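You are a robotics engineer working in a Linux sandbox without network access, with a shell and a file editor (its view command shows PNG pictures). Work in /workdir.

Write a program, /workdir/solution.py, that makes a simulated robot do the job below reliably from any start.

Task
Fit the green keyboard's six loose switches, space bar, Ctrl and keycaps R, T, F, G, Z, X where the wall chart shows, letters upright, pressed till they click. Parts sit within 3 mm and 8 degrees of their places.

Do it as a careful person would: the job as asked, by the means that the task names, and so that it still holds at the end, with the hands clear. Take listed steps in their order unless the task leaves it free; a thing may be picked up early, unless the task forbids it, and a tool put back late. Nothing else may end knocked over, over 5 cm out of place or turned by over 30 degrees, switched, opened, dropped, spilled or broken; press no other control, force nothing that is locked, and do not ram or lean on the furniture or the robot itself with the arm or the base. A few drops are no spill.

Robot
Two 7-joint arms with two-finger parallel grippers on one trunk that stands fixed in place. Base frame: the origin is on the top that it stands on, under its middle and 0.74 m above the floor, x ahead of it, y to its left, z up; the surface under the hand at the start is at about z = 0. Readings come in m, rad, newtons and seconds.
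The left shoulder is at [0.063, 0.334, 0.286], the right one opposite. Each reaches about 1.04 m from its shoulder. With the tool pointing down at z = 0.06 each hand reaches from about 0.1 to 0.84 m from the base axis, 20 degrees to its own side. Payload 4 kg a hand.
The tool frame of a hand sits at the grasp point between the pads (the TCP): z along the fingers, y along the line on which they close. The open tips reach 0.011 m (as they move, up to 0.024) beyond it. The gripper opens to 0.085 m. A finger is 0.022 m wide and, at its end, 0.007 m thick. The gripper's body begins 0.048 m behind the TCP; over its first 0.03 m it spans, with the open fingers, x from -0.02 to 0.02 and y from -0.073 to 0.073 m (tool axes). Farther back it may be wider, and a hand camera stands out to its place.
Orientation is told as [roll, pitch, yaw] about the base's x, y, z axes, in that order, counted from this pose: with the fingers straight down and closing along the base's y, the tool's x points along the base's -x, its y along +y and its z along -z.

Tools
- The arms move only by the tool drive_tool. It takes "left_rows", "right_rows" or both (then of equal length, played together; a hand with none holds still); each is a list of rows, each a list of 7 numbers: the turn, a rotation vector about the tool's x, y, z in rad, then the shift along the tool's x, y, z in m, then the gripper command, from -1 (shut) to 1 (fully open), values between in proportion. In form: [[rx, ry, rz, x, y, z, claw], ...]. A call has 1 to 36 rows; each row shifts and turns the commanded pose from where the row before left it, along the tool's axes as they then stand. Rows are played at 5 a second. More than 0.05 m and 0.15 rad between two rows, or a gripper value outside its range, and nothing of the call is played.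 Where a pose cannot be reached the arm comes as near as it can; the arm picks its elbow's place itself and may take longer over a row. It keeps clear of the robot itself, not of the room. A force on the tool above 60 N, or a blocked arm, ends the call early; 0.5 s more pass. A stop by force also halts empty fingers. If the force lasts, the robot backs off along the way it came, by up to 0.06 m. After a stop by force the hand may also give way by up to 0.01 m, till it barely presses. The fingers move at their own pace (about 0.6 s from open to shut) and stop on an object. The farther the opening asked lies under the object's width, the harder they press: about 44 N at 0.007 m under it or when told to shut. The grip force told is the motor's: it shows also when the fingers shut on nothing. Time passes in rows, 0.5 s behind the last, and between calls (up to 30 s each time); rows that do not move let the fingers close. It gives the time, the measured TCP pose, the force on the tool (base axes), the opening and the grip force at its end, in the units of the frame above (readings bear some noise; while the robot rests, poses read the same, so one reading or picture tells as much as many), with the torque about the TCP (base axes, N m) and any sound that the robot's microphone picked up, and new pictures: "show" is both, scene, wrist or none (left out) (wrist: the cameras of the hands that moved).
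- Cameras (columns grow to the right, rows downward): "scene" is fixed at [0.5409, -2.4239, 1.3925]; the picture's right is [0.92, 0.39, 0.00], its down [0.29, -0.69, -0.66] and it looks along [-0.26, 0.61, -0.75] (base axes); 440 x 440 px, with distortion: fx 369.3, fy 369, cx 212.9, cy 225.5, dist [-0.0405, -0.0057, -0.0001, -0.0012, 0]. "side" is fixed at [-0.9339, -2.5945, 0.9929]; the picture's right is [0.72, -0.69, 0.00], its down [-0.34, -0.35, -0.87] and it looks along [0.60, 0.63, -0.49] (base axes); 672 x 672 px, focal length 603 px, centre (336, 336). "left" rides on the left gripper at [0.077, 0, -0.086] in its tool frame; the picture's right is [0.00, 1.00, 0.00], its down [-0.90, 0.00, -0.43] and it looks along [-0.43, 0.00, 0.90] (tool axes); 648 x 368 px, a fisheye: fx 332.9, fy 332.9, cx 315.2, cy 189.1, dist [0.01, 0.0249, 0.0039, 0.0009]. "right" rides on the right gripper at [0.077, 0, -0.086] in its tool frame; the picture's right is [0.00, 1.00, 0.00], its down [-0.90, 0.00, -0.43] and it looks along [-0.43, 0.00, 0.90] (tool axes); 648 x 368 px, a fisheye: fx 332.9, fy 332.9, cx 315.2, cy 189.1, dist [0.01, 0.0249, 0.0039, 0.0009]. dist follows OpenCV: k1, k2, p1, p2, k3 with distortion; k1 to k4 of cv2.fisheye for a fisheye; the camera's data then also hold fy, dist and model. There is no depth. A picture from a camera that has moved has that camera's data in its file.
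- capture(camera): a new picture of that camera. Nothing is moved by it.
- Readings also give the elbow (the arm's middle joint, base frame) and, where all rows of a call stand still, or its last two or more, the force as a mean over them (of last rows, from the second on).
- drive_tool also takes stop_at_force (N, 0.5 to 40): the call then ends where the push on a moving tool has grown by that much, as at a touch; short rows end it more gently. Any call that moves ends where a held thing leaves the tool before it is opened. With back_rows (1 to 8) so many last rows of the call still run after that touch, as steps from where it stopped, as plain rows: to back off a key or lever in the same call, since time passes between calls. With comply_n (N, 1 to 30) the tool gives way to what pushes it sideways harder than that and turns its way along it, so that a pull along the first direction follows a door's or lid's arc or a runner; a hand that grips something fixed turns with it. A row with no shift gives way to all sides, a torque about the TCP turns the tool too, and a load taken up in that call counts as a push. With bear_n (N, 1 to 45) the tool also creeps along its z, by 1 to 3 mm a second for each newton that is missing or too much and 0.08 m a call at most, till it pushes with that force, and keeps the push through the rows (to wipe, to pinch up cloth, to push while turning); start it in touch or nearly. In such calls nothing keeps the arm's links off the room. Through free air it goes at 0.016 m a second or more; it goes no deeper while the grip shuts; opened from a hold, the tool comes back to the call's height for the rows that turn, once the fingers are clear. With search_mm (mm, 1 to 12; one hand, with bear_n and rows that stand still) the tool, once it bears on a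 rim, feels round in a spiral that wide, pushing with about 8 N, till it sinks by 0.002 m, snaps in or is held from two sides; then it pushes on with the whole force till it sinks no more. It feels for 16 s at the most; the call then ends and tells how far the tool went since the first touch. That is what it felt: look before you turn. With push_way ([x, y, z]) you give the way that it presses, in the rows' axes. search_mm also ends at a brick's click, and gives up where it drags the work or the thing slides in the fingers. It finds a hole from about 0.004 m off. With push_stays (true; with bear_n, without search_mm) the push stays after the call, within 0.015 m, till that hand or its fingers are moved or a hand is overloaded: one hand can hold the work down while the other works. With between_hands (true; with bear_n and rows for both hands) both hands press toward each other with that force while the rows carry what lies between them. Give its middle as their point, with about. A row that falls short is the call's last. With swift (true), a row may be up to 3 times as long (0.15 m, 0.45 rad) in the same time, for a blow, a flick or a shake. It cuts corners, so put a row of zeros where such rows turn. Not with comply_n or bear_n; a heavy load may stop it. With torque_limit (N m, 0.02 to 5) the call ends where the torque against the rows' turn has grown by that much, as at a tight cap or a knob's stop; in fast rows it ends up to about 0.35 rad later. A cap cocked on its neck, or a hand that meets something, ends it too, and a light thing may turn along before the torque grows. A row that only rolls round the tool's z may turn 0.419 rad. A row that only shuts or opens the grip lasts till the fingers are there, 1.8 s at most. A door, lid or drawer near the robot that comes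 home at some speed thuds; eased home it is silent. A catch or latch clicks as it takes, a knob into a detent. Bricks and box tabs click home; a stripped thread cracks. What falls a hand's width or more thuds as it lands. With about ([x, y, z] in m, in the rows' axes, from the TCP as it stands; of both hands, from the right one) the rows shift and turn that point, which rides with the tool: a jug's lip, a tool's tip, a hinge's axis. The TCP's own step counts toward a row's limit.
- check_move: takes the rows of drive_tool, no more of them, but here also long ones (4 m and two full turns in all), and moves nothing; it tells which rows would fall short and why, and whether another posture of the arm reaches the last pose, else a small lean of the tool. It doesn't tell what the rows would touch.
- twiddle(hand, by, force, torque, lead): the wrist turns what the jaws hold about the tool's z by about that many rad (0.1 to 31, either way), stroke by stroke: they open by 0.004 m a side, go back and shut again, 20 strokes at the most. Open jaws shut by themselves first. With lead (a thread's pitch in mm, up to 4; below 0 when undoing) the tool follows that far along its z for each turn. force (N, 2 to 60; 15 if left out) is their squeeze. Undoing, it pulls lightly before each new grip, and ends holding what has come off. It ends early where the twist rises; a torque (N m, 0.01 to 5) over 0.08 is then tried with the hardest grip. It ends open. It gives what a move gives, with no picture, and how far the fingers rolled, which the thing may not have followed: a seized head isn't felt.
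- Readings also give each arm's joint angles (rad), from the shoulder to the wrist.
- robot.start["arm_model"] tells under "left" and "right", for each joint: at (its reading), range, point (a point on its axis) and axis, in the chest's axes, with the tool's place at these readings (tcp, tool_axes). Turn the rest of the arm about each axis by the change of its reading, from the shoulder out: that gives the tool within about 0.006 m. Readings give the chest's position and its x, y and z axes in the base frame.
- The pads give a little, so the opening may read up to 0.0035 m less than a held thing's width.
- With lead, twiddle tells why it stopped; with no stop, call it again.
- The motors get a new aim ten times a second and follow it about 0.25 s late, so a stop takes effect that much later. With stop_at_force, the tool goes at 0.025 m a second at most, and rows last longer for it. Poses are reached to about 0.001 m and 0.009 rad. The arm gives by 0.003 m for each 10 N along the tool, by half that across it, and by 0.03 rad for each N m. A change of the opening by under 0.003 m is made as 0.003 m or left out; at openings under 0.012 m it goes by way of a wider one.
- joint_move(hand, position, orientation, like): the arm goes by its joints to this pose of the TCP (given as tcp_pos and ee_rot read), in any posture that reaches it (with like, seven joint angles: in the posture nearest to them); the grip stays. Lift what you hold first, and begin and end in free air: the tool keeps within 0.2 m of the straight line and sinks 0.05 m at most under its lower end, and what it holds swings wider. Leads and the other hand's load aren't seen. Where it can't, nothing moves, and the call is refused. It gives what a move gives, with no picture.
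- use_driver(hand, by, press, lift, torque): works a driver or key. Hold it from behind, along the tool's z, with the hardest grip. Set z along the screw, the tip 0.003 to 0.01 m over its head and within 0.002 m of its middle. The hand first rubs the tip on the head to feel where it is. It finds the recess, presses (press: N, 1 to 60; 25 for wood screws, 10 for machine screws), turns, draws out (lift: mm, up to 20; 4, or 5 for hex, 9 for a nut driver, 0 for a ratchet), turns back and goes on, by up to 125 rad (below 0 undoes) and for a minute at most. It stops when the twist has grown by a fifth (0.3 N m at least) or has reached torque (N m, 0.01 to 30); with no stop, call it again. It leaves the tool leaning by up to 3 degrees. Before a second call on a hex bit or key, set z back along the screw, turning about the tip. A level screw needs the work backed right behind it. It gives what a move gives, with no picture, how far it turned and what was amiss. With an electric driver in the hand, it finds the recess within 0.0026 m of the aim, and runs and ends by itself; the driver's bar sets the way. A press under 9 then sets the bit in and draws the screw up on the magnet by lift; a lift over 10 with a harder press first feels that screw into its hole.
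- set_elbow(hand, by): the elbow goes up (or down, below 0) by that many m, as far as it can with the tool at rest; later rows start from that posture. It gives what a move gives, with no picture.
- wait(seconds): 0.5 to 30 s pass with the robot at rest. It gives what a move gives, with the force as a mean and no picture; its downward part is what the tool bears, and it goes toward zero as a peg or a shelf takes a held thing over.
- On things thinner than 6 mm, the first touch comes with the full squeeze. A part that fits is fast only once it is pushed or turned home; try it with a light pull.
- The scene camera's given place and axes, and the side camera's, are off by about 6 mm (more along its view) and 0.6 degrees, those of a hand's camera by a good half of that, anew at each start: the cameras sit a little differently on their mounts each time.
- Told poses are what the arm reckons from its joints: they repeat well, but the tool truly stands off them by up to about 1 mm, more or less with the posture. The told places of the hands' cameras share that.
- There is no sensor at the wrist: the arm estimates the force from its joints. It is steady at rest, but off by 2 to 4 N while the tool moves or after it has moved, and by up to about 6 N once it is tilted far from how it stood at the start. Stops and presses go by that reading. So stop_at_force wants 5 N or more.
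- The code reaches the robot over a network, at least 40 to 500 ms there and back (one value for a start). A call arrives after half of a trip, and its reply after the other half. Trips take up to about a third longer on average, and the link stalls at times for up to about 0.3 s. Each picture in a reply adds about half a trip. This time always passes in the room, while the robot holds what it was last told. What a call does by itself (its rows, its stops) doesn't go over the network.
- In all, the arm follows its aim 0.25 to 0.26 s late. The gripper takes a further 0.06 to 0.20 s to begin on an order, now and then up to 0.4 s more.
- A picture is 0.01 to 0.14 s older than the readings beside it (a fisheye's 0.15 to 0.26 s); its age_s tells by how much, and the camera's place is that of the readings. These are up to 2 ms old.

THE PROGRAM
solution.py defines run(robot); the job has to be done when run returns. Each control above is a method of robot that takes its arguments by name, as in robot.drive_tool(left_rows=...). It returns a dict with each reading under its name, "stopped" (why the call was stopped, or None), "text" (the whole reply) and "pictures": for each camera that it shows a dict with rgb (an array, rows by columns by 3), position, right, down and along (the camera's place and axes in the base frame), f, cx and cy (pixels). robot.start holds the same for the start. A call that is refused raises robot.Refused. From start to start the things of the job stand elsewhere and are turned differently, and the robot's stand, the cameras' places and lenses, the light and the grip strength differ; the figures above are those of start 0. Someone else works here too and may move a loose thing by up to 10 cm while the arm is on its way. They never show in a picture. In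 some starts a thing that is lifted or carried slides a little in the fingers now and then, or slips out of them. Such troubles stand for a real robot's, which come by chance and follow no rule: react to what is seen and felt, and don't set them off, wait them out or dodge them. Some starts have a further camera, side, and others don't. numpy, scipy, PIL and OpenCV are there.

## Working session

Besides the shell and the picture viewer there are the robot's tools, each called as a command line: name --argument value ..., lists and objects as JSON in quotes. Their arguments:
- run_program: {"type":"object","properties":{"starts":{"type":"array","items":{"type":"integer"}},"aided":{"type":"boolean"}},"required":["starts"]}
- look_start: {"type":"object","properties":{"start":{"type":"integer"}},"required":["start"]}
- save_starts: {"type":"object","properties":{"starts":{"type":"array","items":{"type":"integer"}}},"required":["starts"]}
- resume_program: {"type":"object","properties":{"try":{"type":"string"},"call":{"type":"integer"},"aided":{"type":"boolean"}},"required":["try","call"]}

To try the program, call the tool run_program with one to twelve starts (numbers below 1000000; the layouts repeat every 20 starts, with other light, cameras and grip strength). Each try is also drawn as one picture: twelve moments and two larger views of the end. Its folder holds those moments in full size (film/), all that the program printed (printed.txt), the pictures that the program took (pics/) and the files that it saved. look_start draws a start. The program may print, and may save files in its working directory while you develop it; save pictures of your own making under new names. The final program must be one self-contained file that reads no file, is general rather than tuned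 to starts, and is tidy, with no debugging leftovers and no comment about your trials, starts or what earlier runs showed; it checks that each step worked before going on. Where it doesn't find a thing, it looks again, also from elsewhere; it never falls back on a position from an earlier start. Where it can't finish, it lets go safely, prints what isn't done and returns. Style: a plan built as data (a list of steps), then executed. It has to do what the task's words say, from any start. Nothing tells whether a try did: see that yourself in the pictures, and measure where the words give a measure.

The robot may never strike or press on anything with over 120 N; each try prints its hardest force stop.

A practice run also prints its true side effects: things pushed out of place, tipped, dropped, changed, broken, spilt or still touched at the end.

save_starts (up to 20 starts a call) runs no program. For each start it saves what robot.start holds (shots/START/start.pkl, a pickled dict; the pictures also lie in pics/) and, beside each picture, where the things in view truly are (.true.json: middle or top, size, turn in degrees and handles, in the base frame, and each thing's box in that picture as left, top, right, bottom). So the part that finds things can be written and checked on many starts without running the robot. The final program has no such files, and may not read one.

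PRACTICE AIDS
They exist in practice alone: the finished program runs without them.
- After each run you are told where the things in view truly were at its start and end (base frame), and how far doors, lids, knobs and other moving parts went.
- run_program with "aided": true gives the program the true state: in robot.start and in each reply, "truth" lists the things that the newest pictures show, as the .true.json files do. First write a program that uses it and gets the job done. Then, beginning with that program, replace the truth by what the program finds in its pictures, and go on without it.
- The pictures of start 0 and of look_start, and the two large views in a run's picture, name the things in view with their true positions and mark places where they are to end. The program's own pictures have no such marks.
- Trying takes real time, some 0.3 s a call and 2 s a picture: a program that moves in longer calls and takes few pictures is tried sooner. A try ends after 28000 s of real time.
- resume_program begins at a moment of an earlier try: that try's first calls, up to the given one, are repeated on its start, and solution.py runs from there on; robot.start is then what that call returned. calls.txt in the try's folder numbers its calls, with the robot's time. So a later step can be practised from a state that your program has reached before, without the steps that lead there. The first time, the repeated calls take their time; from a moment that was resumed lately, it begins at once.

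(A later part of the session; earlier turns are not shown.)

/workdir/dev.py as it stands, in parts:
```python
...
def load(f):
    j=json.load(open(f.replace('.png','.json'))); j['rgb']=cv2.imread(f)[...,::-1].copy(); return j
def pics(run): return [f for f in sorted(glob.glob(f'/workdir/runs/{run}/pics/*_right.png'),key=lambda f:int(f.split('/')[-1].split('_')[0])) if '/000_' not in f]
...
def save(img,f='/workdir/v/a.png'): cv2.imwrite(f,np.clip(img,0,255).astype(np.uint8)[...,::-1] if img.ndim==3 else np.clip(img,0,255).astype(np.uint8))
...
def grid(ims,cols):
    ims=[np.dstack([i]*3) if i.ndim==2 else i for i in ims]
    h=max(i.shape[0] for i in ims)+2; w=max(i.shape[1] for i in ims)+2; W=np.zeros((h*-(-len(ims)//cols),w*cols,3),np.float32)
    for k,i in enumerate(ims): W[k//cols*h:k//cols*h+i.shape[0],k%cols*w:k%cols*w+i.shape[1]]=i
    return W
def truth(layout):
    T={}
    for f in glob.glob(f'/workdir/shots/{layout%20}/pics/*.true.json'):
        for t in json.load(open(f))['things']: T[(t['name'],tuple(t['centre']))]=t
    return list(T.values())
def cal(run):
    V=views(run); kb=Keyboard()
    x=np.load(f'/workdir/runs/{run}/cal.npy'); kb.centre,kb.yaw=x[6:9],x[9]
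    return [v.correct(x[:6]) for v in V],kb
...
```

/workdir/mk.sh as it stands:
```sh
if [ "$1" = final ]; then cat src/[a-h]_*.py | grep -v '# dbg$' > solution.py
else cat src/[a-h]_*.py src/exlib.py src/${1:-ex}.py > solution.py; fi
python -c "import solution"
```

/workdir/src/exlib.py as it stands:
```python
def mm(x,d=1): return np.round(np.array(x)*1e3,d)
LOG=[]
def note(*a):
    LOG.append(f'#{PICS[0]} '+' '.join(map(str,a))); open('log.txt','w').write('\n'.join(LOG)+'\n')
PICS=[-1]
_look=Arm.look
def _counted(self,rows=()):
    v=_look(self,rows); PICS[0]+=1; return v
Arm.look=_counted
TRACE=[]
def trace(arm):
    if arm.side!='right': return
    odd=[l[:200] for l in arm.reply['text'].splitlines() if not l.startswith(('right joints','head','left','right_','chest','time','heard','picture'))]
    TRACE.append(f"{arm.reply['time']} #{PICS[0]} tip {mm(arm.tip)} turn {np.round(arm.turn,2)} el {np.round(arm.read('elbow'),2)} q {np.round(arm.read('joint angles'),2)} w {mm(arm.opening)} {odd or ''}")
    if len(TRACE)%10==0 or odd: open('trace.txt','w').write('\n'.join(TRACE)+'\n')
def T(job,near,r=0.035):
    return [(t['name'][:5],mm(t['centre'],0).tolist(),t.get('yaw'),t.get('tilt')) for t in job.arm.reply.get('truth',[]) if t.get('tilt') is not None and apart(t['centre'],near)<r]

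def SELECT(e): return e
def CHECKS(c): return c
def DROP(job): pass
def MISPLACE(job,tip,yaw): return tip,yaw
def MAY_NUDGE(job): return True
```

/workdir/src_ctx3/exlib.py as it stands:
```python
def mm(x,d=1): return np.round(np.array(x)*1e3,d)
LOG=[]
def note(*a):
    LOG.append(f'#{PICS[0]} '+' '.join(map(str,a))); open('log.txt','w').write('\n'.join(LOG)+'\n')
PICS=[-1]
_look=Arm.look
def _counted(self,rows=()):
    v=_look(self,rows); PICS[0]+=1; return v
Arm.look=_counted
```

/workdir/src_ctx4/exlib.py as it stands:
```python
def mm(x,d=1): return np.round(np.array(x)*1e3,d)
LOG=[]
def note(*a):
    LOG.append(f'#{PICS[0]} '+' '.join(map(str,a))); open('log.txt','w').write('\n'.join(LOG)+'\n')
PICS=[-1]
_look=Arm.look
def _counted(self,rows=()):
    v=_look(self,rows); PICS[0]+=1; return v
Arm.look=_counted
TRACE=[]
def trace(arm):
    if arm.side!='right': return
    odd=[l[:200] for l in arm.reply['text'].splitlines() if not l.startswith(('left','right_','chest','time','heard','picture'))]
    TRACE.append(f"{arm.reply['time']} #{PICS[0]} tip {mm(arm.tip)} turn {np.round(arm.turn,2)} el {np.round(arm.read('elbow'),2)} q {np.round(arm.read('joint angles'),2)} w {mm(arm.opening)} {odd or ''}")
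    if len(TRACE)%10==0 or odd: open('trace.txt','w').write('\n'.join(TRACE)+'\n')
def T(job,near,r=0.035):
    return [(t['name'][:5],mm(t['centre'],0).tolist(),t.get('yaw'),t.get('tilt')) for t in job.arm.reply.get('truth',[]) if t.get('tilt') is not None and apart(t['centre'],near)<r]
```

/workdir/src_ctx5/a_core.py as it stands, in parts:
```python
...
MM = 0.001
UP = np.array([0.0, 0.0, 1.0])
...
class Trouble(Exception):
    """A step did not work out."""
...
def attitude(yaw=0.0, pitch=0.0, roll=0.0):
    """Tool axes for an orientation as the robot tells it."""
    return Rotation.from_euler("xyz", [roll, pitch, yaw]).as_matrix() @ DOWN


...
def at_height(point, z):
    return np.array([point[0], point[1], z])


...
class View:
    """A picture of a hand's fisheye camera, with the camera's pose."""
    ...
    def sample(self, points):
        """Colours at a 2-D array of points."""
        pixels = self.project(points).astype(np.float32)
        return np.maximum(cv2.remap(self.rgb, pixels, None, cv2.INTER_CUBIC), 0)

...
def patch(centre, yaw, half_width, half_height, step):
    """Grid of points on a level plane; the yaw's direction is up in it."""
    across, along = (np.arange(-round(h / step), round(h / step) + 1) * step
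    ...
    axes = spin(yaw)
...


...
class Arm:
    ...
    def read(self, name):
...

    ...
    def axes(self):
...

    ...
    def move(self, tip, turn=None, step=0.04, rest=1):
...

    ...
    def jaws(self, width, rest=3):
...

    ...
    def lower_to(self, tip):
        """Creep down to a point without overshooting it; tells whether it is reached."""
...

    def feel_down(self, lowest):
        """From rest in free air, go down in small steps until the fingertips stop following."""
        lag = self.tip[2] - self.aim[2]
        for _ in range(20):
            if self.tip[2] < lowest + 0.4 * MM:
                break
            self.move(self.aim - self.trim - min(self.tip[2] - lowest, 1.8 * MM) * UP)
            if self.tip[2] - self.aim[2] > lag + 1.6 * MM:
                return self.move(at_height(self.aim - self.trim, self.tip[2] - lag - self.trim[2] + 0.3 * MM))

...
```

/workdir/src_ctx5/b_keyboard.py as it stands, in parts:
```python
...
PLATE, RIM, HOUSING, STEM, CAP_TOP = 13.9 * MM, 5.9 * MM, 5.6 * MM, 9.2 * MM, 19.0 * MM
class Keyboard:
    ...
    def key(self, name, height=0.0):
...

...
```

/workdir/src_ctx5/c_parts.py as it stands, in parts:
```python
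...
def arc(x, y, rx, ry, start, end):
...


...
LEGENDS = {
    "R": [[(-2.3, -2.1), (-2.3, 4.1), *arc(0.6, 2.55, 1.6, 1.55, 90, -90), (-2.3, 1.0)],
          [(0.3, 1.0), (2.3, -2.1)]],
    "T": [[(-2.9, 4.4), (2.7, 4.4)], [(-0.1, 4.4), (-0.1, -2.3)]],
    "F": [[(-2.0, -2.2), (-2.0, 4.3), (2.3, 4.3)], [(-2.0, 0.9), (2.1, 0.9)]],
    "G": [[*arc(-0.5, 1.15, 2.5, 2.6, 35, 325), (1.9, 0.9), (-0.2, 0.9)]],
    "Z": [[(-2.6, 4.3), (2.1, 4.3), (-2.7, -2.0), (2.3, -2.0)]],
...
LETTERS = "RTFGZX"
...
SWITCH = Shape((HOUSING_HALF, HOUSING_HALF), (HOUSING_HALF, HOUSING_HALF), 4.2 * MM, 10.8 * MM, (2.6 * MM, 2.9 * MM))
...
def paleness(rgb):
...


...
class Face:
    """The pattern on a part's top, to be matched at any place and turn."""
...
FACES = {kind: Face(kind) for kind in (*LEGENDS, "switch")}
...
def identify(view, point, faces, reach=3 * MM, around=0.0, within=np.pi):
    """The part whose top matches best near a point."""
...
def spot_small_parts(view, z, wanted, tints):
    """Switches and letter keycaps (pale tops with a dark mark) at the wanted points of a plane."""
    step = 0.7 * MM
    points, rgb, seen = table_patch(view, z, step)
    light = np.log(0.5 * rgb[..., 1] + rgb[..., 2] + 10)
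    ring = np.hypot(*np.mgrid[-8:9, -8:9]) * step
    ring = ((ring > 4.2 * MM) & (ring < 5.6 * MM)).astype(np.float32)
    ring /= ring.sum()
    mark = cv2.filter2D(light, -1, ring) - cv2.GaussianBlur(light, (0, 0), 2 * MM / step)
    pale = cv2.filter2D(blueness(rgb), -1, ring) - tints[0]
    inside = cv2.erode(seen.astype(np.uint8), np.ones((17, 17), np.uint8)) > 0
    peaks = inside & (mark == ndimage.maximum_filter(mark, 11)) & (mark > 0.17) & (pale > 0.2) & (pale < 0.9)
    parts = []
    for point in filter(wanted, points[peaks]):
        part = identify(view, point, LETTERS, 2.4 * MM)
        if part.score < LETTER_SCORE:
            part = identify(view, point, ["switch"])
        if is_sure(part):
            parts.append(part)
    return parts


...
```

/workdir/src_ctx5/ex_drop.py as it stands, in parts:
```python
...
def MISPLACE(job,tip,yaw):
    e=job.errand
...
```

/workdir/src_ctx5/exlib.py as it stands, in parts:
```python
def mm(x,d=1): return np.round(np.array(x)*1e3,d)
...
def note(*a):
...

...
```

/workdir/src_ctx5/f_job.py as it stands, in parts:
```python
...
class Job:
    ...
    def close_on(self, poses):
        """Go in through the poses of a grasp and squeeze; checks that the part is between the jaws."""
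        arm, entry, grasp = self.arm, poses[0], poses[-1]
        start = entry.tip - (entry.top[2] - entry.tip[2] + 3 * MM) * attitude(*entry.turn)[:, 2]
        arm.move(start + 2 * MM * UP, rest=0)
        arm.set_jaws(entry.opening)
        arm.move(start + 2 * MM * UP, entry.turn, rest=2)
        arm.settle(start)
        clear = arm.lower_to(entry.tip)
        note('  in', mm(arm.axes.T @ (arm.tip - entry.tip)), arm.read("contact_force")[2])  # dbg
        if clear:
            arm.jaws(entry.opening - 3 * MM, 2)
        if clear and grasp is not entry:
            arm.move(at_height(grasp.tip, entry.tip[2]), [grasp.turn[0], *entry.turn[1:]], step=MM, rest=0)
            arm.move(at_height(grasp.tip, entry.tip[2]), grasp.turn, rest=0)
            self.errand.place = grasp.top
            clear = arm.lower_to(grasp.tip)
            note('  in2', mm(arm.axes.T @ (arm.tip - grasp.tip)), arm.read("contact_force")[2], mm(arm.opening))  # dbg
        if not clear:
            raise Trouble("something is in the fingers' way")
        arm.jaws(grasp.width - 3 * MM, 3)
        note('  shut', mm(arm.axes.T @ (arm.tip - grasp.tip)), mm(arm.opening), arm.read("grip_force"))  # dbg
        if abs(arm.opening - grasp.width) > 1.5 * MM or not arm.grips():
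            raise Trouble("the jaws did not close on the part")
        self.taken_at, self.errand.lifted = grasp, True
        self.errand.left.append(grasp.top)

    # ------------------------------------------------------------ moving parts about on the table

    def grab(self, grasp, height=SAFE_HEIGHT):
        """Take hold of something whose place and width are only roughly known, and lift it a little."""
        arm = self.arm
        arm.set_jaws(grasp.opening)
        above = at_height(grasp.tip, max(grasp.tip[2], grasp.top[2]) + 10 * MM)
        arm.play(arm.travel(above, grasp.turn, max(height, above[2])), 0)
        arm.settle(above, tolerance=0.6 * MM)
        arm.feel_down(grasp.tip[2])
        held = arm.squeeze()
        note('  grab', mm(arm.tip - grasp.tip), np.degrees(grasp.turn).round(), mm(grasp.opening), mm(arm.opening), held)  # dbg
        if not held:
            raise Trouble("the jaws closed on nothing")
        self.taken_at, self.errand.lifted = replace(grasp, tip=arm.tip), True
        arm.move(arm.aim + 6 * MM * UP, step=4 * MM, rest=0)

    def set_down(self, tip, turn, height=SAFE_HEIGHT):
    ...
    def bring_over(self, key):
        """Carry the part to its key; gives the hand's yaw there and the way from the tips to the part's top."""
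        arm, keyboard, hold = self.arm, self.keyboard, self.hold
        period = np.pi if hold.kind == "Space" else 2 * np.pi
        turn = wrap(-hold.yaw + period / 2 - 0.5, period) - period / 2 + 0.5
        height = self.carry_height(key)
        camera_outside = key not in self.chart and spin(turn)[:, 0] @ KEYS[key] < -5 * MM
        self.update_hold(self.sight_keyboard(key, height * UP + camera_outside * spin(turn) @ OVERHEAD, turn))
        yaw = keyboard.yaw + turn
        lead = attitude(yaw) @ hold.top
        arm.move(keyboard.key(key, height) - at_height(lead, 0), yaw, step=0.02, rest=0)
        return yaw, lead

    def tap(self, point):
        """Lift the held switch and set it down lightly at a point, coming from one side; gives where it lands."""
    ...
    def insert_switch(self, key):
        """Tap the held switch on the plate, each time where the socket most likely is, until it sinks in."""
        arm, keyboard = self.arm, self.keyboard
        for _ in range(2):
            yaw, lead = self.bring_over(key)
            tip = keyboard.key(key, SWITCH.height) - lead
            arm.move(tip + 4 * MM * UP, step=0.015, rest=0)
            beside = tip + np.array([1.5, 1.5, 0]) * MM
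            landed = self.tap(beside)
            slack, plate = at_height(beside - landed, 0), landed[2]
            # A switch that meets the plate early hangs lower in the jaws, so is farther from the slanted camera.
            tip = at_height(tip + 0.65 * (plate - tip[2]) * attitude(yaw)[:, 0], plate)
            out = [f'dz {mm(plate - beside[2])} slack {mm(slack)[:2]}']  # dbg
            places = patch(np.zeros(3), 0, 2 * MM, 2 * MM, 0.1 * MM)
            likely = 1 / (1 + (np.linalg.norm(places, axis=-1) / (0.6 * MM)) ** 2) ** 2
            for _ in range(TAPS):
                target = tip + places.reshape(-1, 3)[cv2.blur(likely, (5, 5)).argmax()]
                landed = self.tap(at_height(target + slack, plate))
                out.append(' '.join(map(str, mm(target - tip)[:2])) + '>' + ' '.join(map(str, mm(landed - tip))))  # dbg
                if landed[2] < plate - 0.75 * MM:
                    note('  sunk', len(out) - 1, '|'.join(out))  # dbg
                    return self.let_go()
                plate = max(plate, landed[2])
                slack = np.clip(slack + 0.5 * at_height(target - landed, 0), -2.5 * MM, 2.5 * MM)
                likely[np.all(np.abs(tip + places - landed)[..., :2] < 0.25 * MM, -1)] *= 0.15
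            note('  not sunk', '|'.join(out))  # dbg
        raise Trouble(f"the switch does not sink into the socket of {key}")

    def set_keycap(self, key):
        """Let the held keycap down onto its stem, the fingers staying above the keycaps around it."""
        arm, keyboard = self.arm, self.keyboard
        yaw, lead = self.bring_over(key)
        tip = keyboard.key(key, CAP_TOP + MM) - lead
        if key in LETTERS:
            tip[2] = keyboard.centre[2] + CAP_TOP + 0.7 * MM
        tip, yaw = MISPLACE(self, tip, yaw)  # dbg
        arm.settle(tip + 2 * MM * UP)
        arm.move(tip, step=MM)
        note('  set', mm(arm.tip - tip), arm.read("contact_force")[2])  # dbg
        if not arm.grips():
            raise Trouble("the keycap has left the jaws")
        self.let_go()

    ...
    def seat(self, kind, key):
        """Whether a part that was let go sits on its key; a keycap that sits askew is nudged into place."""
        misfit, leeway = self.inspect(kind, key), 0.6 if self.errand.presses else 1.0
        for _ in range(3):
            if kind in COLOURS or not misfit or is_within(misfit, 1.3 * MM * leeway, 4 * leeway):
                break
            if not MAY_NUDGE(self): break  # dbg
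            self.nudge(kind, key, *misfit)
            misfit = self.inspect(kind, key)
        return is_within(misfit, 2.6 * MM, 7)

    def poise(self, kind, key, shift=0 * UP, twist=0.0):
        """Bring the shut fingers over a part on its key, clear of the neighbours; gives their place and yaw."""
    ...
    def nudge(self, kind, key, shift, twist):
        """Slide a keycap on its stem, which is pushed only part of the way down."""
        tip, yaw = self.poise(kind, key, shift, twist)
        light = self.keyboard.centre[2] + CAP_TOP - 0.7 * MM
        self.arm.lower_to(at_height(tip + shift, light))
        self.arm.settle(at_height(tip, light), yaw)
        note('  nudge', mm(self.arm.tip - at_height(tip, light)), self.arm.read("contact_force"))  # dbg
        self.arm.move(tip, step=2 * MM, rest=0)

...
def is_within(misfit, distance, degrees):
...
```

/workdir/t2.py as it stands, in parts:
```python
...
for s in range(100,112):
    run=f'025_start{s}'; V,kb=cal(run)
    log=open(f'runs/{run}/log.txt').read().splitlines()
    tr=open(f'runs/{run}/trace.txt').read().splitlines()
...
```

View /workdir/v/a.png

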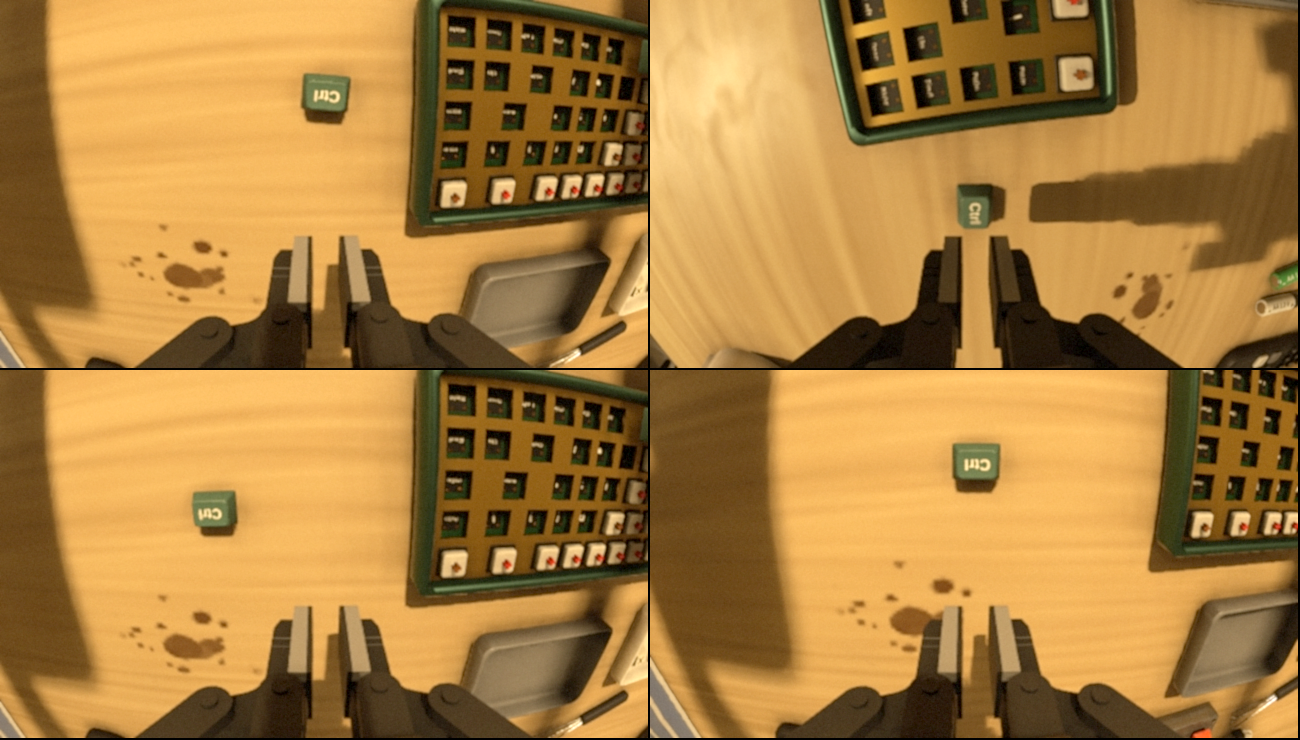

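```bash
cd /workdir && cat > t3.py <<'E'
from dev import *
import pickle
data=[]
for s in range(100,112):
    run=f'025_start{s}'; V,kb=cal(run)
    log=open(f'runs/{run}/log.txt').read().splitlines()
    n=[int(l.split()[0][1:]) for l in log if ' seen R ' in l][0]
    caps=[t for t in truth(s) if t['name']=='letter keycap']
    for t in caps:
        c=np.array([*t['centre'][:2],0.0136]); v=V[n]
        p=identify(v,c,LETTERS,4*MM)
        data.append((s,n,p.kind,p.top,np.radians(t['yaw']+90),p.yaw,p.score))
pickle.dump(data,open('v/letters.pkl','wb'))
for k in LETTERS:
    d=np.array([(np.degrees(x[5]-x[4]),x[6]) for x in data if x[2]==k]); print(k,len(d),d[:,0].mean().round(2),d[:,0].std().round(2),d[:,1].mean().round(3),d[:,0].round(1))
ims=[]
Vs={s:cal(f'025_start{s}')[0] for s in range(100,112)}
for k in LETTERS:
    acc=0
    for s,n,kind,top,yaw,_,_ in data:
        if kind==k:
            im=paleness(Vs[s][n].sample(patch(top,yaw,8*MM,8*MM,0.04*MM))); acc=acc+im/np.median(im[100:300,100:300])
    acc=np.dstack([acc/acc.max()*255]*3).astype(np.uint8).copy()
    for st in LEGENDS[k]: cv2.polylines(acc,[np.int32(np.rint(np.array(st)*[25,-25]))+200],False,(255,0,0),1)
    ims.append(acc.astype(np.float32))
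save(grid(ims,3))
E
python t3.py
```

```text
Still running in the background as job /tmp/bash_jobs.1000/5695aab7684f (pid 5694).
```

View /workdir/v/a.png

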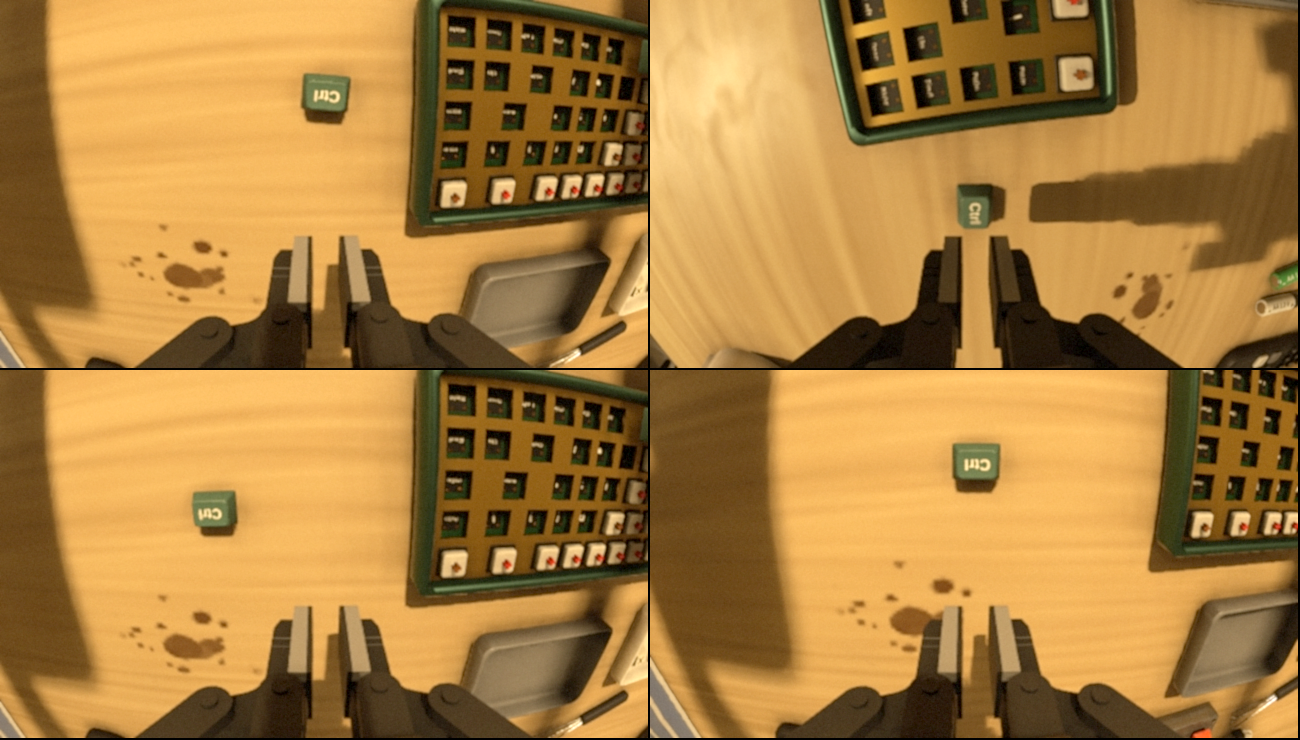

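```bash
cd /workdir && cat >> dev.py <<'E'
def one(run,n):
    x=np.load(f'/workdir/runs/{run}/cal.npy'); return View(load(pics(run)[n]),x[:6])
E
cat > t3.py <<'E'
from dev import *
import pickle
data=[];Vs={}
for s in range(100,112):
    run=f'025_start{s}'
    log=open(f'runs/{run}/log.txt').read().splitlines()
    n=[int(l.split()[0][1:]) for l in log if ' seen R ' in l][0]
    caps=[t for t in truth(s) if t['name']=='letter keycap']; v=Vs[s]=one(run,n)
    for t in caps:
        c=np.array([*t['centre'][:2],0.0136])
        p=identify(v,c,LETTERS,4*MM)
        data.append((s,n,p.kind,p.top,np.radians(t['yaw']+90),p.yaw,p.score))
pickle.dump(data,open('v/letters.pkl','wb'))
for k in LETTERS:
    d=np.array([(np.degrees(x[5]-x[4]),x[6]) for x in data if x[2]==k]); print(k,len(d),d[:,0].mean().round(2),d[:,0].std().round(2),d[:,1].mean().round(3),d[:,0].round(1))
ims=[]
for k in LETTERS:
    acc=0
    for s,n,kind,top,yaw,_,_ in data:
        if kind==k:
            im=paleness(Vs[s].sample(patch(top,yaw,8*MM,8*MM,0.04*MM))); acc=acc+im/np.median(im[100:300,100:300])
    acc=np.dstack([acc/acc.max()*255]*3).astype(np.uint8).copy()
    for st in LEGENDS[k]: cv2.polylines(acc,[np.int32(np.rint(np.array(st)*[25,-25]))+200],False,(255,0,0),1)
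    ims.append(acc.astype(np.float32))
save(grid(ims,3))
E
timeout 300 python t3.py
```

```text
R 12 0.95 0.35 0.931 [1.1 0.6 0.5 1.5 1.1 0.8 0.9 0.7 1.6 1.3 0.5 1. ]
T 12 -0.1 0.6 0.957 [ 0.3 -0.6  0.2  1.1  0.1 -0.1  0.5 -0.1 -1.4  0.  -0.4 -0.8]
F 12 0.71 0.41 0.952 [ 1.3  0.9  0.6  0.3  1.2  0.8 -0.1  0.4  0.3  1.   1.   0.9]
G 12 -0.64 2.4 0.905 [-1.5 -4.9  3.6  1.7 -1.4 -0.8 -1.8 -4.2 -1.   0.3 -0.4  2.7]
Z 12 -0.79 0.39 0.953 [-1.1 -0.7 -0.5 -0.4 -1.5 -0.6 -0.3 -0.7 -0.3 -1.2 -0.8 -1.3]
X 12 -0.22 0.37 0.972 [-0.3 -0.5 -0.4  0.5 -0.  -0.2 -0.8 -0.1 -0.9  0.2 -0.  -0.1]
```

View /workdir/v/a.png

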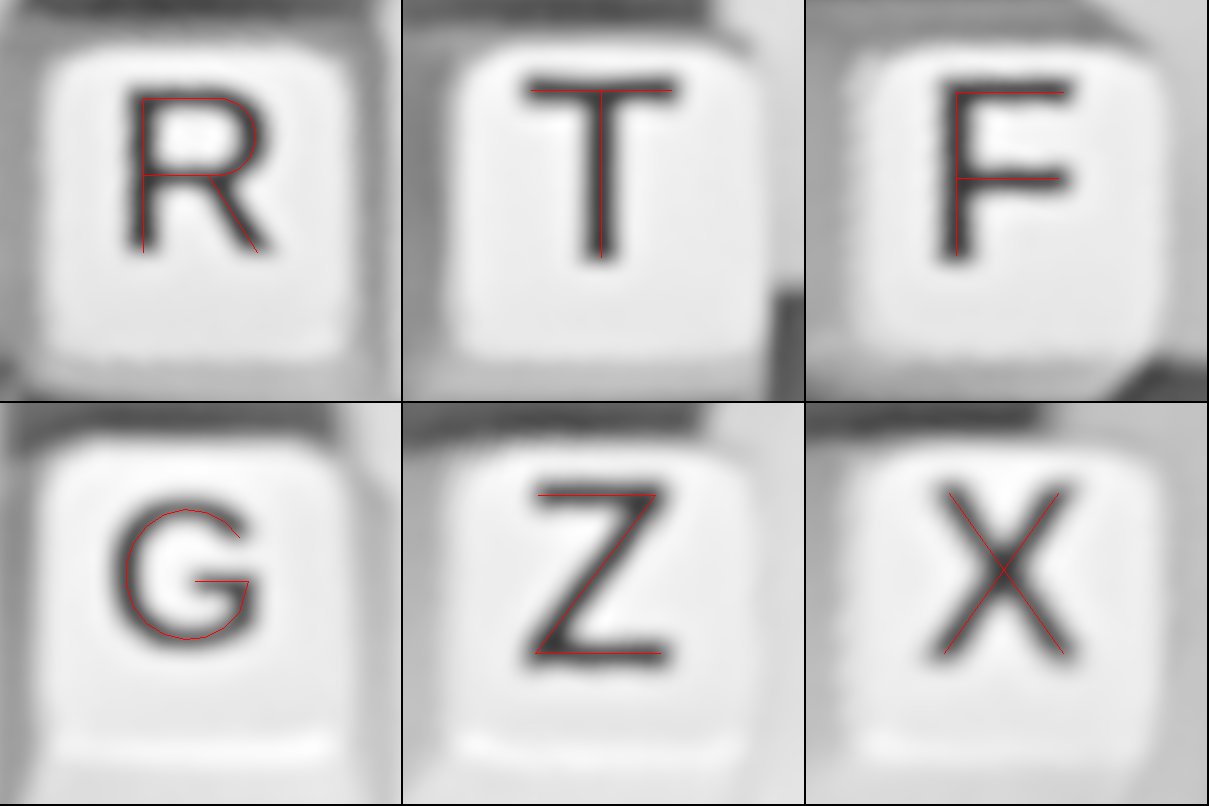

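```bash
cd /workdir && cat > t4.py <<'E'
from dev import *
import pickle
data=[x for x in pickle.load(open('v/letters.pkl','rb')) if x[2]=='G']
Vs={x[0]:one(f'025_start{x[0]}',x[1]) for x in data}
def test(strokes):
    LEGENDS['G']=strokes; FACES['G']=Face('G'); e=[]
    for s,n,k,top,yaw,_,_ in data:
        p=identify(Vs[s],top,['G'],2*MM); e.append([np.degrees(p.yaw-yaw),p.score,*mm(p.top-top)[:2]])
    e=np.array(e); print(e.mean(0).round(2),e[:,0].std().round(2),e[:,0].round(1))
test(LEGENDS['G'])
test([[*arc(-0.4,1.1,2.6,2.8,35,320),(1.9,0.75),(-0.1,0.75)]])
test([[*arc(-0.4,1.1,2.55,2.75,38,315),(1.9,-0.6),(1.9,0.75),(0,0.75)]])
test([[*arc(-0.4,1.1,2.55,2.75,40,310),(1.9,-0.7),(1.9,0.7),(0.1,0.7)]])
test([[*arc(-0.45,1.1,2.55,2.8,40,310),(1.8,-0.7),(1.8,0.7),(0.0,0.7)]])
E
timeout 300 python t4.py
```

```text
[-1.11  0.9   0.    0.  ] 2.46 [-2.1 -4.5  1.5  3.6 -2.4 -2.1 -3.9 -1.8 -2.2  0.5 -2.6  2.8]
[1.75 0.91 0.03 0.03] 1.86 [ 1.  -0.8  4.9  5.   1.6  1.7 -1.4  0.5  1.7  1.5  2.   3.3]
[-1.4   0.92  0.04  0.12] 1.89 [-1.8 -4.1  1.1  2.7 -1.9 -3.5 -2.2 -2.2 -1.9 -0.5 -2.9  0.3]
[-0.93  0.93  0.1   0.11] 1.83 [-1.9 -2.7  0.7  3.3 -0.9 -2.8 -2.7 -1.6 -2.1  0.4 -2.   1.2]
[-0.66  0.92  0.09  0.06] 2.07 [-2.3 -3.1  2.2  4.1 -0.8 -2.5 -2.4 -1.3 -1.6  0.8 -1.5  0.4]
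```

```bash
cd /workdir && python - <<'E'
import re
def sub(f,a,b):
    s=open(f).read(); assert s.count(a)==1,(f,a,s.count(a)); open(f,'w').write(s.replace(a,b))
sub('src/c_parts.py','''[[*arc(-0.5, 1.15, 2.5, 2.6, 35, 325), (1.9, 0.9), (-0.2, 0.9)]]''','''[[*arc(-0.4, 1.1, 2.55, 2.75, 40, 310), (1.9, -0.7), (1.9, 0.75), (0.1, 0.75)]]''')
sub('src/a_core.py','''    def feel_down(self, lowest):''','''    def ease(self):
        """Rise in small steps until the fingers bear on nothing."""
        pressed = self.tip[2]
        for _ in range(8):
            self.move(self.aim - self.trim + 0.5 * MM * UP)
            if self.tip[2] > pressed + 0.25 * MM:
                break

    def feel_down(self, lowest):''')
sub('src/f_job.py','''        if clear:
            arm.jaws(entry.opening - 3 * MM, 2)
        if clear and grasp is not entry:
            arm.move(at_height(grasp.tip, entry.tip[2]), [grasp.turn[0], *entry.turn[1:]], step=MM, rest=0)
            arm.move(at_height(grasp.tip, entry.tip[2]), grasp.turn, rest=0)
            self.errand.place = grasp.top
            clear = arm.lower_to(grasp.tip)
            note('  in2', mm(arm.axes.T @ (arm.tip - grasp.tip)), arm.read("contact_force")[2], mm(arm.opening))  # dbg
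        if not clear:
            raise Trouble("something is in the fingers' way")
''','''        if not clear:
            raise Trouble("something is in the fingers' way")
        if arm.tip[2] > entry.tip[2] + 0.15 * MM:
            arm.ease()
            note('  eased', mm(arm.axes.T @ (arm.tip - entry.tip)), arm.read("contact_force")[2])  # dbg
        arm.jaws(entry.opening - 3 * MM, 2)
        if grasp is not entry:
            self.draw_clear(entry, grasp)
''')
sub('src/f_job.py','''        self.errand.left.append(grasp.top)

''','''        self.errand.left.append(grasp.top)

    def draw_clear(self, entry, grasp):
        """Slide a caged part away from a wall, and let the fingers down its sides."""
        arm = self.arm
        over = at_height(grasp.tip, (arm.aim - arm.trim)[2])
        arm.move(over, [grasp.turn[0], *entry.turn[1:]], step=MM, rest=0)
        self.errand.place = grasp.top
        for _ in range(2):
            arm.move(over, grasp.turn, rest=0)
            reached = arm.lower_to(grasp.tip)
            note('  in2', mm(arm.axes.T @ (arm.tip - grasp.tip)), arm.read("contact_force")[2], mm(arm.opening))  # dbg
            if reached:
                return
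            arm.move(over, rest=0)
            arm.jaws(grasp.opening)          # the part may be wedged between the jaws
        raise Trouble("something is in the fingers' way")

''')
sub('src/f_job.py','is_within(misfit, 1.3 * MM * leeway, 4 * leeway)','is_within(misfit, 1.3 * MM * leeway, 6 * leeway)')
sub('src/f_job.py','tip, yaw = self.poise(kind, key, shift, twist)','tip, yaw = self.poise(kind, key, shift, 0.7 * twist)')
sub('src/f_job.py','''        yaw, lead = self.bring_over(key)
        tip = keyboard.key(key, CAP_TOP + MM) - lead
''','''        tip = keyboard.key(key, CAP_TOP + MM) - self.bring_over(key)
''')
sub('src/f_job.py','''        tip, yaw = MISPLACE(self, tip, yaw)  # dbg''','''        tip, _ = MISPLACE(self, tip, arm.turn[0])  # dbg''')
sub('src/f_job.py','''gives the hand's yaw there and the way from the tips to the part's top."""''','''gives the way from the fingertips to the part's top."""''')
sub('src/f_job.py','''        return yaw, lead

    def tap''','''        return lead

    def tap''')
sub('src/f_job.py','''            yaw, lead = self.bring_over(key)
            tip = keyboard.key(key, SWITCH.height) - lead
''','''            lead = self.bring_over(key)
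            tip = keyboard.key(key, SWITCH.height) - lead
''')
sub('src/f_job.py','''attitude(yaw)[:, 0], plate)''','''arm.axes[:, 0], plate)''')
sub('src/f_job.py','''        tip = keyboard.key(key, CAP_TOP + MM) - self.bring_over(key)
''','''        lead = self.bring_over(key)
        tip = keyboard.key(key, CAP_TOP + MM) - lead
''')
E
sh mk.sh ex_drop; python chk.py | tail -3
```

```text
unused wall tray_boxes
unused cost grasp_yaws
[1200, 1344, 1408, 1465, 1501, 1513, 1602, 1700, 1812] 1903
```

```bash
cd /workdir && python - <<'E'
def sub(f,a,b):
    s=open(f).read(); assert s.count(a)==1,(f,a,s.count(a)); open(f,'w').write(s.replace(a,b))
sub('src/f_job.py','over = at_height(grasp.tip, (arm.aim - arm.trim)[2])','over = at_height(grasp.tip, max(arm.aim[2] - arm.trim[2], entry.tip[2]))')
E
sh mk.sh ex_drop
```

```text
(no output)
```

run_program --starts '[112,113,114,115,116,117,118,119,126,130]' --aided true

```text
start 112: the program ran to its end; ended at 1219 s after 818 calls; force stops 0; side effects: none; picture: runs/026_start112/film.png
truly, at the start (base frame, m): red key switch middle [0.336, 0.031, 0.01], turned -123.0 degrees; red key switch middle [0.337, -0.004, 0.01], turned -102.0 degrees; red key switch middle [0.339, -0.036, 0.01], turned -91.0 degrees; red key switch middle [0.368, 0.031, 0.01], turned -74.0 degrees; brown key switch middle [0.369, 0.0, 0.01], turned -77.0 degrees; brown key switch middle [0.371, -0.036, 0.01], turned -79.0 degrees; letter keycap middle [0.338, 0.173, 0.009], turned -69.0 degrees; letter keycap middle [0.337, 0.137, 0.009], turned -94.0 degrees; letter keycap middle [0.338, 0.105, 0.009], turned -73.0 degrees; letter keycap middle [0.373, 0.173, 0.009], turned -89.0 degrees; letter keycap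 middle [0.374, 0.138, 0.009], turned -73.0 degrees; letter keycap middle [0.373, 0.102, 0.009], turned -79.0 degrees; space bar middle [0.222, -0.207, 0.005], turned -157.0 degrees; control keycap middle [0.176, -0.128, 0.005], turned -36.0 degrees; kettle lid middle [0.561, 0.404, 0.215], turned to -0.0 degrees (shut 0.0, open 82.0); lid middle [0.66, 0.2, 0.21], turned -90.0 degrees
truly, at the end (base frame, m): red key switch middle [0.336, 0.031, 0.01], turned -124.0 degrees; red key switch middle [0.185, -0.141, 0.009], turned 53.0 degrees; red key switch middle [0.339, -0.036, 0.01], turned -91.0 degrees; red key switch middle [0.368, 0.032, 0.01], turned -74.0 degrees; brown key switch middle [0.369, 0.001, 0.01], turned -77.0 degrees; brown key switch middle [0.371, -0.035, 0.01], turned -80.0 degrees; letter keycap middle [0.245, 0.147, 0.026], turned 94.0 degrees; letter keycap middle [0.339, 0.139, 0.009], turned -95.0 degrees; letter keycap middle [0.22, 0.143, 0.028], turned -91.0 degrees; letter keycap middle [0.375, 0.175, 0.009], turned -89.0 degrees; letter keycap middle [0.198, 0.189, 0.028], turned -87.0 degrees; letter keycap middle [0.374, 0.104, 0.009], turned -80.0 degrees; space bar middle [0.222, -0.207, 0.005], turned -157.0 degrees; control keycap middle [0.17, -0.125, 0.005], turned -57.0 degrees; home key socket middle [0.27, -0.049, 0.007], slid to -0.0 (shut 0.0, open 0.0); page up key socket middle [0.251, -0.051, 0.007], slid to -0.0 (shut 0.0, open 0.0)
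truly, parts that move: kettle lid turns from 0 (shut) to 82 (open) degrees: -0 at the start, -0 to -0 on the way, -0 at the end; desk fan vanes turns from 0 (shut) to 180 (open) degrees: 0 at the start, 0 to 0 on the way, 0 at the end; page up key socket slides from 0 (shut) to 0 (open) mm: -0 at the start, -0 to -0 on the way, -0 at the end; page down key socket slides from 0 (shut) to 0 (open) mm: -0 at the start, -0 to -0 on the way, -0 at the end; back key socket slides from 0 (shut) to 0 (open) mm: -0 at the start, -0 to -0 on the way, -0 at the end; backslash key socket slides from 0 (shut) to 0 (open) mm: -0 at the start, -0 to -0 on the way, -0 at the end; quote key socket slides from 0 (shut) to 0 (open) mm: -0 at the start, -0 to -0 on the way, -0 at the end; shift key socket slides from 0 (shut) to 0 (open) mm: -0 at the start, -0 to -0 on the way, -0 at the end
fit the R keycap: it does not sit on its key
fit the R keycap: R did not click home
fit the R keycap: R did not click home
fit the R keycap: it does not sit on its key
fit the R keycap: the right arm stopped: stopped in row 2 (right hand): the held thing left the tool
fit the red switch on 0: dropped
fit the red switch on 0: the right arm stopped: stopped in row 2 (right hand): the held thing left the tool
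fit the red switch on 0: the jaws closed on nothing
fit the red switch on 0: the jaws closed on nothing
fit the red switch on 0: the red is out of reach
fit the Z keycap: dropped
Not done: fit the R keycap; fit the red switch on 0

start 113: the program ran to its end; ended at 1227 s after 821 calls; force stops 0; side effects: none; picture: runs/026_start113/film.png
truly, at the start (base frame, m): red key switch middle [0.385, 0.054, 0.01], turned -122.0 degrees; red key switch middle [0.386, 0.02, 0.01], turned -101.0 degrees; red key switch middle [0.389, -0.013, 0.01], turned -90.0 degrees; red key switch middle [0.417, 0.055, 0.01], turned -73.0 degrees; brown key switch middle [0.419, 0.025, 0.01], turned -76.0 degrees; brown key switch middle [0.421, -0.012, 0.01], turned -78.0 degrees; letter keycap middle [0.383, 0.237, 0.009], turned -61.0 degrees; letter keycap middle [0.387, 0.201, 0.009], turned -87.0 degrees; letter keycap middle [0.392, 0.169, 0.009], turned -66.0 degrees; letter keycap middle [0.418, 0.241, 0.009], turned -81.0 degrees; letter keycap middle [0.423, 0.207, 0.009], turned -66.0 degrees; letter keycap middle [0.426, 0.171, 0.009], turned -72.0 degrees; space bar middle [0.397, -0.151, 0.005], turned -40.0 degrees; control keycap middle [0.233, -0.24, 0.005], turned 151.0 degrees; kettle lid middle [0.611, 0.404, 0.215], turned to -0.0 degrees (shut 0.0, open 82.0); kettle middle [0.61, 0.376, 0.114], turned -90.0 degrees
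truly, at the end (base frame, m): red key switch middle [0.384, 0.057, 0.01], turned -122.0 degrees; red key switch middle [0.386, 0.016, 0.01], turned -102.0 degrees; red key switch middle [0.386, -0.014, 0.01], turned -89.0 degrees; red key switch middle [0.416, 0.054, 0.01], turned -73.0 degrees; brown key switch middle [0.379, 0.003, 0.012], turned 79.0 degrees; brown key switch middle [0.42, -0.011, 0.01], turned -77.0 degrees; letter keycap middle [0.291, 0.148, 0.028], turned -88.0 degrees; letter keycap middle [0.292, 0.129, 0.028], turned -87.0 degrees; letter keycap middle [0.393, 0.172, 0.009], turned -66.0 degrees; letter keycap middle [0.273, 0.123, 0.028], turned -88.0 degrees; letter keycap middle [0.427, 0.208, 0.009], turned -63.0 degrees; letter keycap middle [0.428, 0.173, 0.009], turned -72.0 degrees; space bar middle [0.397, -0.151, 0.005], turned -40.0 degrees; control keycap middle [0.23, 0.228, 0.028], turned -90.0 degrees; home key socket middle [0.32, -0.05, 0.007], slid to -0.0 (shut 0.0, open 0.0); page up key socket middle [0.302, -0.051, 0.007], slid to -0.0 (shut 0.0, open 0.0)
truly, parts that move: kettle lid turns from 0 (shut) to 82 (open) degrees: -0 at the start, -0 to -0 on the way, -0 at the end; home key socket slides from 0 (shut) to 0 (open) mm: -0 at the start, -0 to -0 on the way, -0 at the end; back key socket slides from 0 (shut) to 0 (open) mm: -0 at the start, -0 to -0 on the way, -0 at the end; desk fan vanes turns from 0 (shut) to 180 (open) degrees: 0 at the start, 0 to 0 on the way, 0 at the end; right key socket slides from 0 (shut) to 0 (open) mm: -0 at the start, -0 to -0 on the way, -0 at the end; end key socket slides from 0 (shut) to 0 (open) mm: -0 at the start, -0 to -0 on the way, -0 at the end; switch stem slides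 from 0 (shut) to 3 (open) mm: -0 at the start, -0 to 3.2 on the way, -0 at the end; backslash key socket slides from 0 (shut) to 0 (open) mm: -0 at the start, -0 to -0 on the way, -0 at the end
fit the R keycap: something is in the fingers' way
fit the brown switch on Home: dropped
fit the brown switch on Home: the jaws closed on nothing
fit the brown switch on Home: the jaws closed on nothing
fit the brown switch on Home: the jaws closed on nothing
fit the brown switch on Home: the jaws closed on nothing
fit the G keycap: dropped
fit the G keycap: the jaws closed on nothing
fit the Ctrl keycap: the jaws closed on nothing
fit the Ctrl keycap: dropped
fit the Ctrl keycap: the right arm stopped: stopped in row 2 (right hand): the held thing left the tool
Not done: fit the brown switch on Home

start 114: the program ran to its end; ended at 1136 s after 603 calls; force stops 0; side effects: none; picture: runs/026_start114/film.png
truly, at the start (base frame, m): red key switch middle [0.388, 0.019, 0.01], turned -118.0 degrees; red key switch middle [0.392, -0.015, 0.01], turned -96.0 degrees; red key switch middle [0.398, -0.047, 0.01], turned -85.0 degrees; red key switch middle [0.42, 0.023, 0.01], turned -69.0 degrees; brown key switch middle [0.424, -0.008, 0.01], turned -72.0 degrees; brown key switch middle [0.429, -0.044, 0.01], turned -74.0 degrees; letter keycap middle [0.381, 0.169, 0.009], turned -70.0 degrees; letter keycap middle [0.379, 0.133, 0.009], turned -96.0 degrees; letter keycap middle [0.379, 0.101, 0.009], turned -75.0 degrees; letter keycap middle [0.416, 0.168, 0.009], turned -90.0 degrees; letter keycap middle [0.416, 0.133, 0.009], turned -75.0 degrees; letter keycap middle [0.414, 0.097, 0.009], turned -81.0 degrees; space bar middle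 [0.349, -0.217, 0.005], turned 128.0 degrees; control keycap middle [0.365, -0.129, 0.005], turned 86.0 degrees; kettle lid middle [0.611, 0.354, 0.215], turned to -0.0 degrees (shut 0.0, open 82.0); keycap middle [0.52, -0.08, 0.028], turned -81.0 degrees
truly, at the end (base frame, m): red key switch middle [0.317, -0.024, 0.014], turned -87.0 degrees; red key switch middle [0.393, -0.015, 0.01], turned -96.0 degrees; red key switch middle [0.398, -0.047, 0.01], turned -85.0 degrees; red key switch middle [0.421, 0.023, 0.01], turned -69.0 degrees; brown key switch middle [0.421, -0.01, 0.01], turned -71.0 degrees; brown key switch middle [0.296, 0.004, 0.014], turned -87.0 degrees; letter keycap middle [0.381, 0.168, 0.009], turned -70.0 degrees; letter keycap middle [0.292, 0.079, 0.028], turned -87.0 degrees; letter keycap middle [0.273, 0.093, 0.028], turned -89.0 degrees; letter keycap middle [0.274, 0.074, 0.028], turned -87.0 degrees; letter keycap middle [0.348, 0.15, 0.005], turned 79.0 degrees; letter keycap middle [0.414, 0.096, 0.009], turned -81.0 degrees; space bar middle [0.349, -0.217, 0.005], turned 128.0 degrees; control keycap middle [0.23, 0.179, 0.028], turned -90.0 degrees; home key socket middle [0.32, -0.1, 0.007], slid to -0.0 (shut 0.0, open 0.0); page up key socket middle [0.301, -0.101, 0.007], slid to -0.0 (shut 0.0, open 0.0)
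truly, parts that move: kettle lid turns from 0 (shut) to 82 (open) degrees: -0 at the start, -0 to -0 on the way, -0 at the end; home key socket slides from 0 (shut) to 0 (open) mm: -0 at the start, -0 to -0 on the way, -0 at the end; right key socket slides from 0 (shut) to 0 (open) mm: -0 at the start, -0 to -0 on the way, -0 at the end; end key socket slides from 0 (shut) to 0 (open) mm: -0 at the start, -0 to -0 on the way, -0 at the end; back key socket slides from 0 (shut) to 0 (open) mm: -0 at the start, -0 to -0 on the way, -0 at the end; backslash key socket slides from 0 (shut) to 0 (open) mm: -0 at the start, -0 to -0 on the way, -0 at the end; quote key socket slides from 0 (shut) to 0 (open) mm: -0 at the start, -0 to -0 on the way, -0 at the end; shift key socket slides from 0 (shut) to 0 (open) mm: -0 at the start, -0 to -0 on the way, -0 at the end
fit the red switch on -: dropped
fit the G keycap: dropped
fit the Ctrl keycap: dropped
fit the brown switch on O: dropped
fit the brown switch on O: the jaws closed on nothing
fit the brown switch on O: the jaws closed on nothing
fit the brown switch on O: the jaws closed on nothing
fit the Z keycap: dropped
fit the Z keycap: the Z is not felt where it was seen
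fit the Z keycap: the Z is not felt where it was seen
fit the Z keycap: the Z is not felt where it was seen
fit the Z keycap: the Z is not felt where it was seen
Not done: fit the Z keycap

start 115: the program ran to its end; ended at 1358 s after 850 calls; force stops 0; side effects: none; picture: runs/026_start115/film.png
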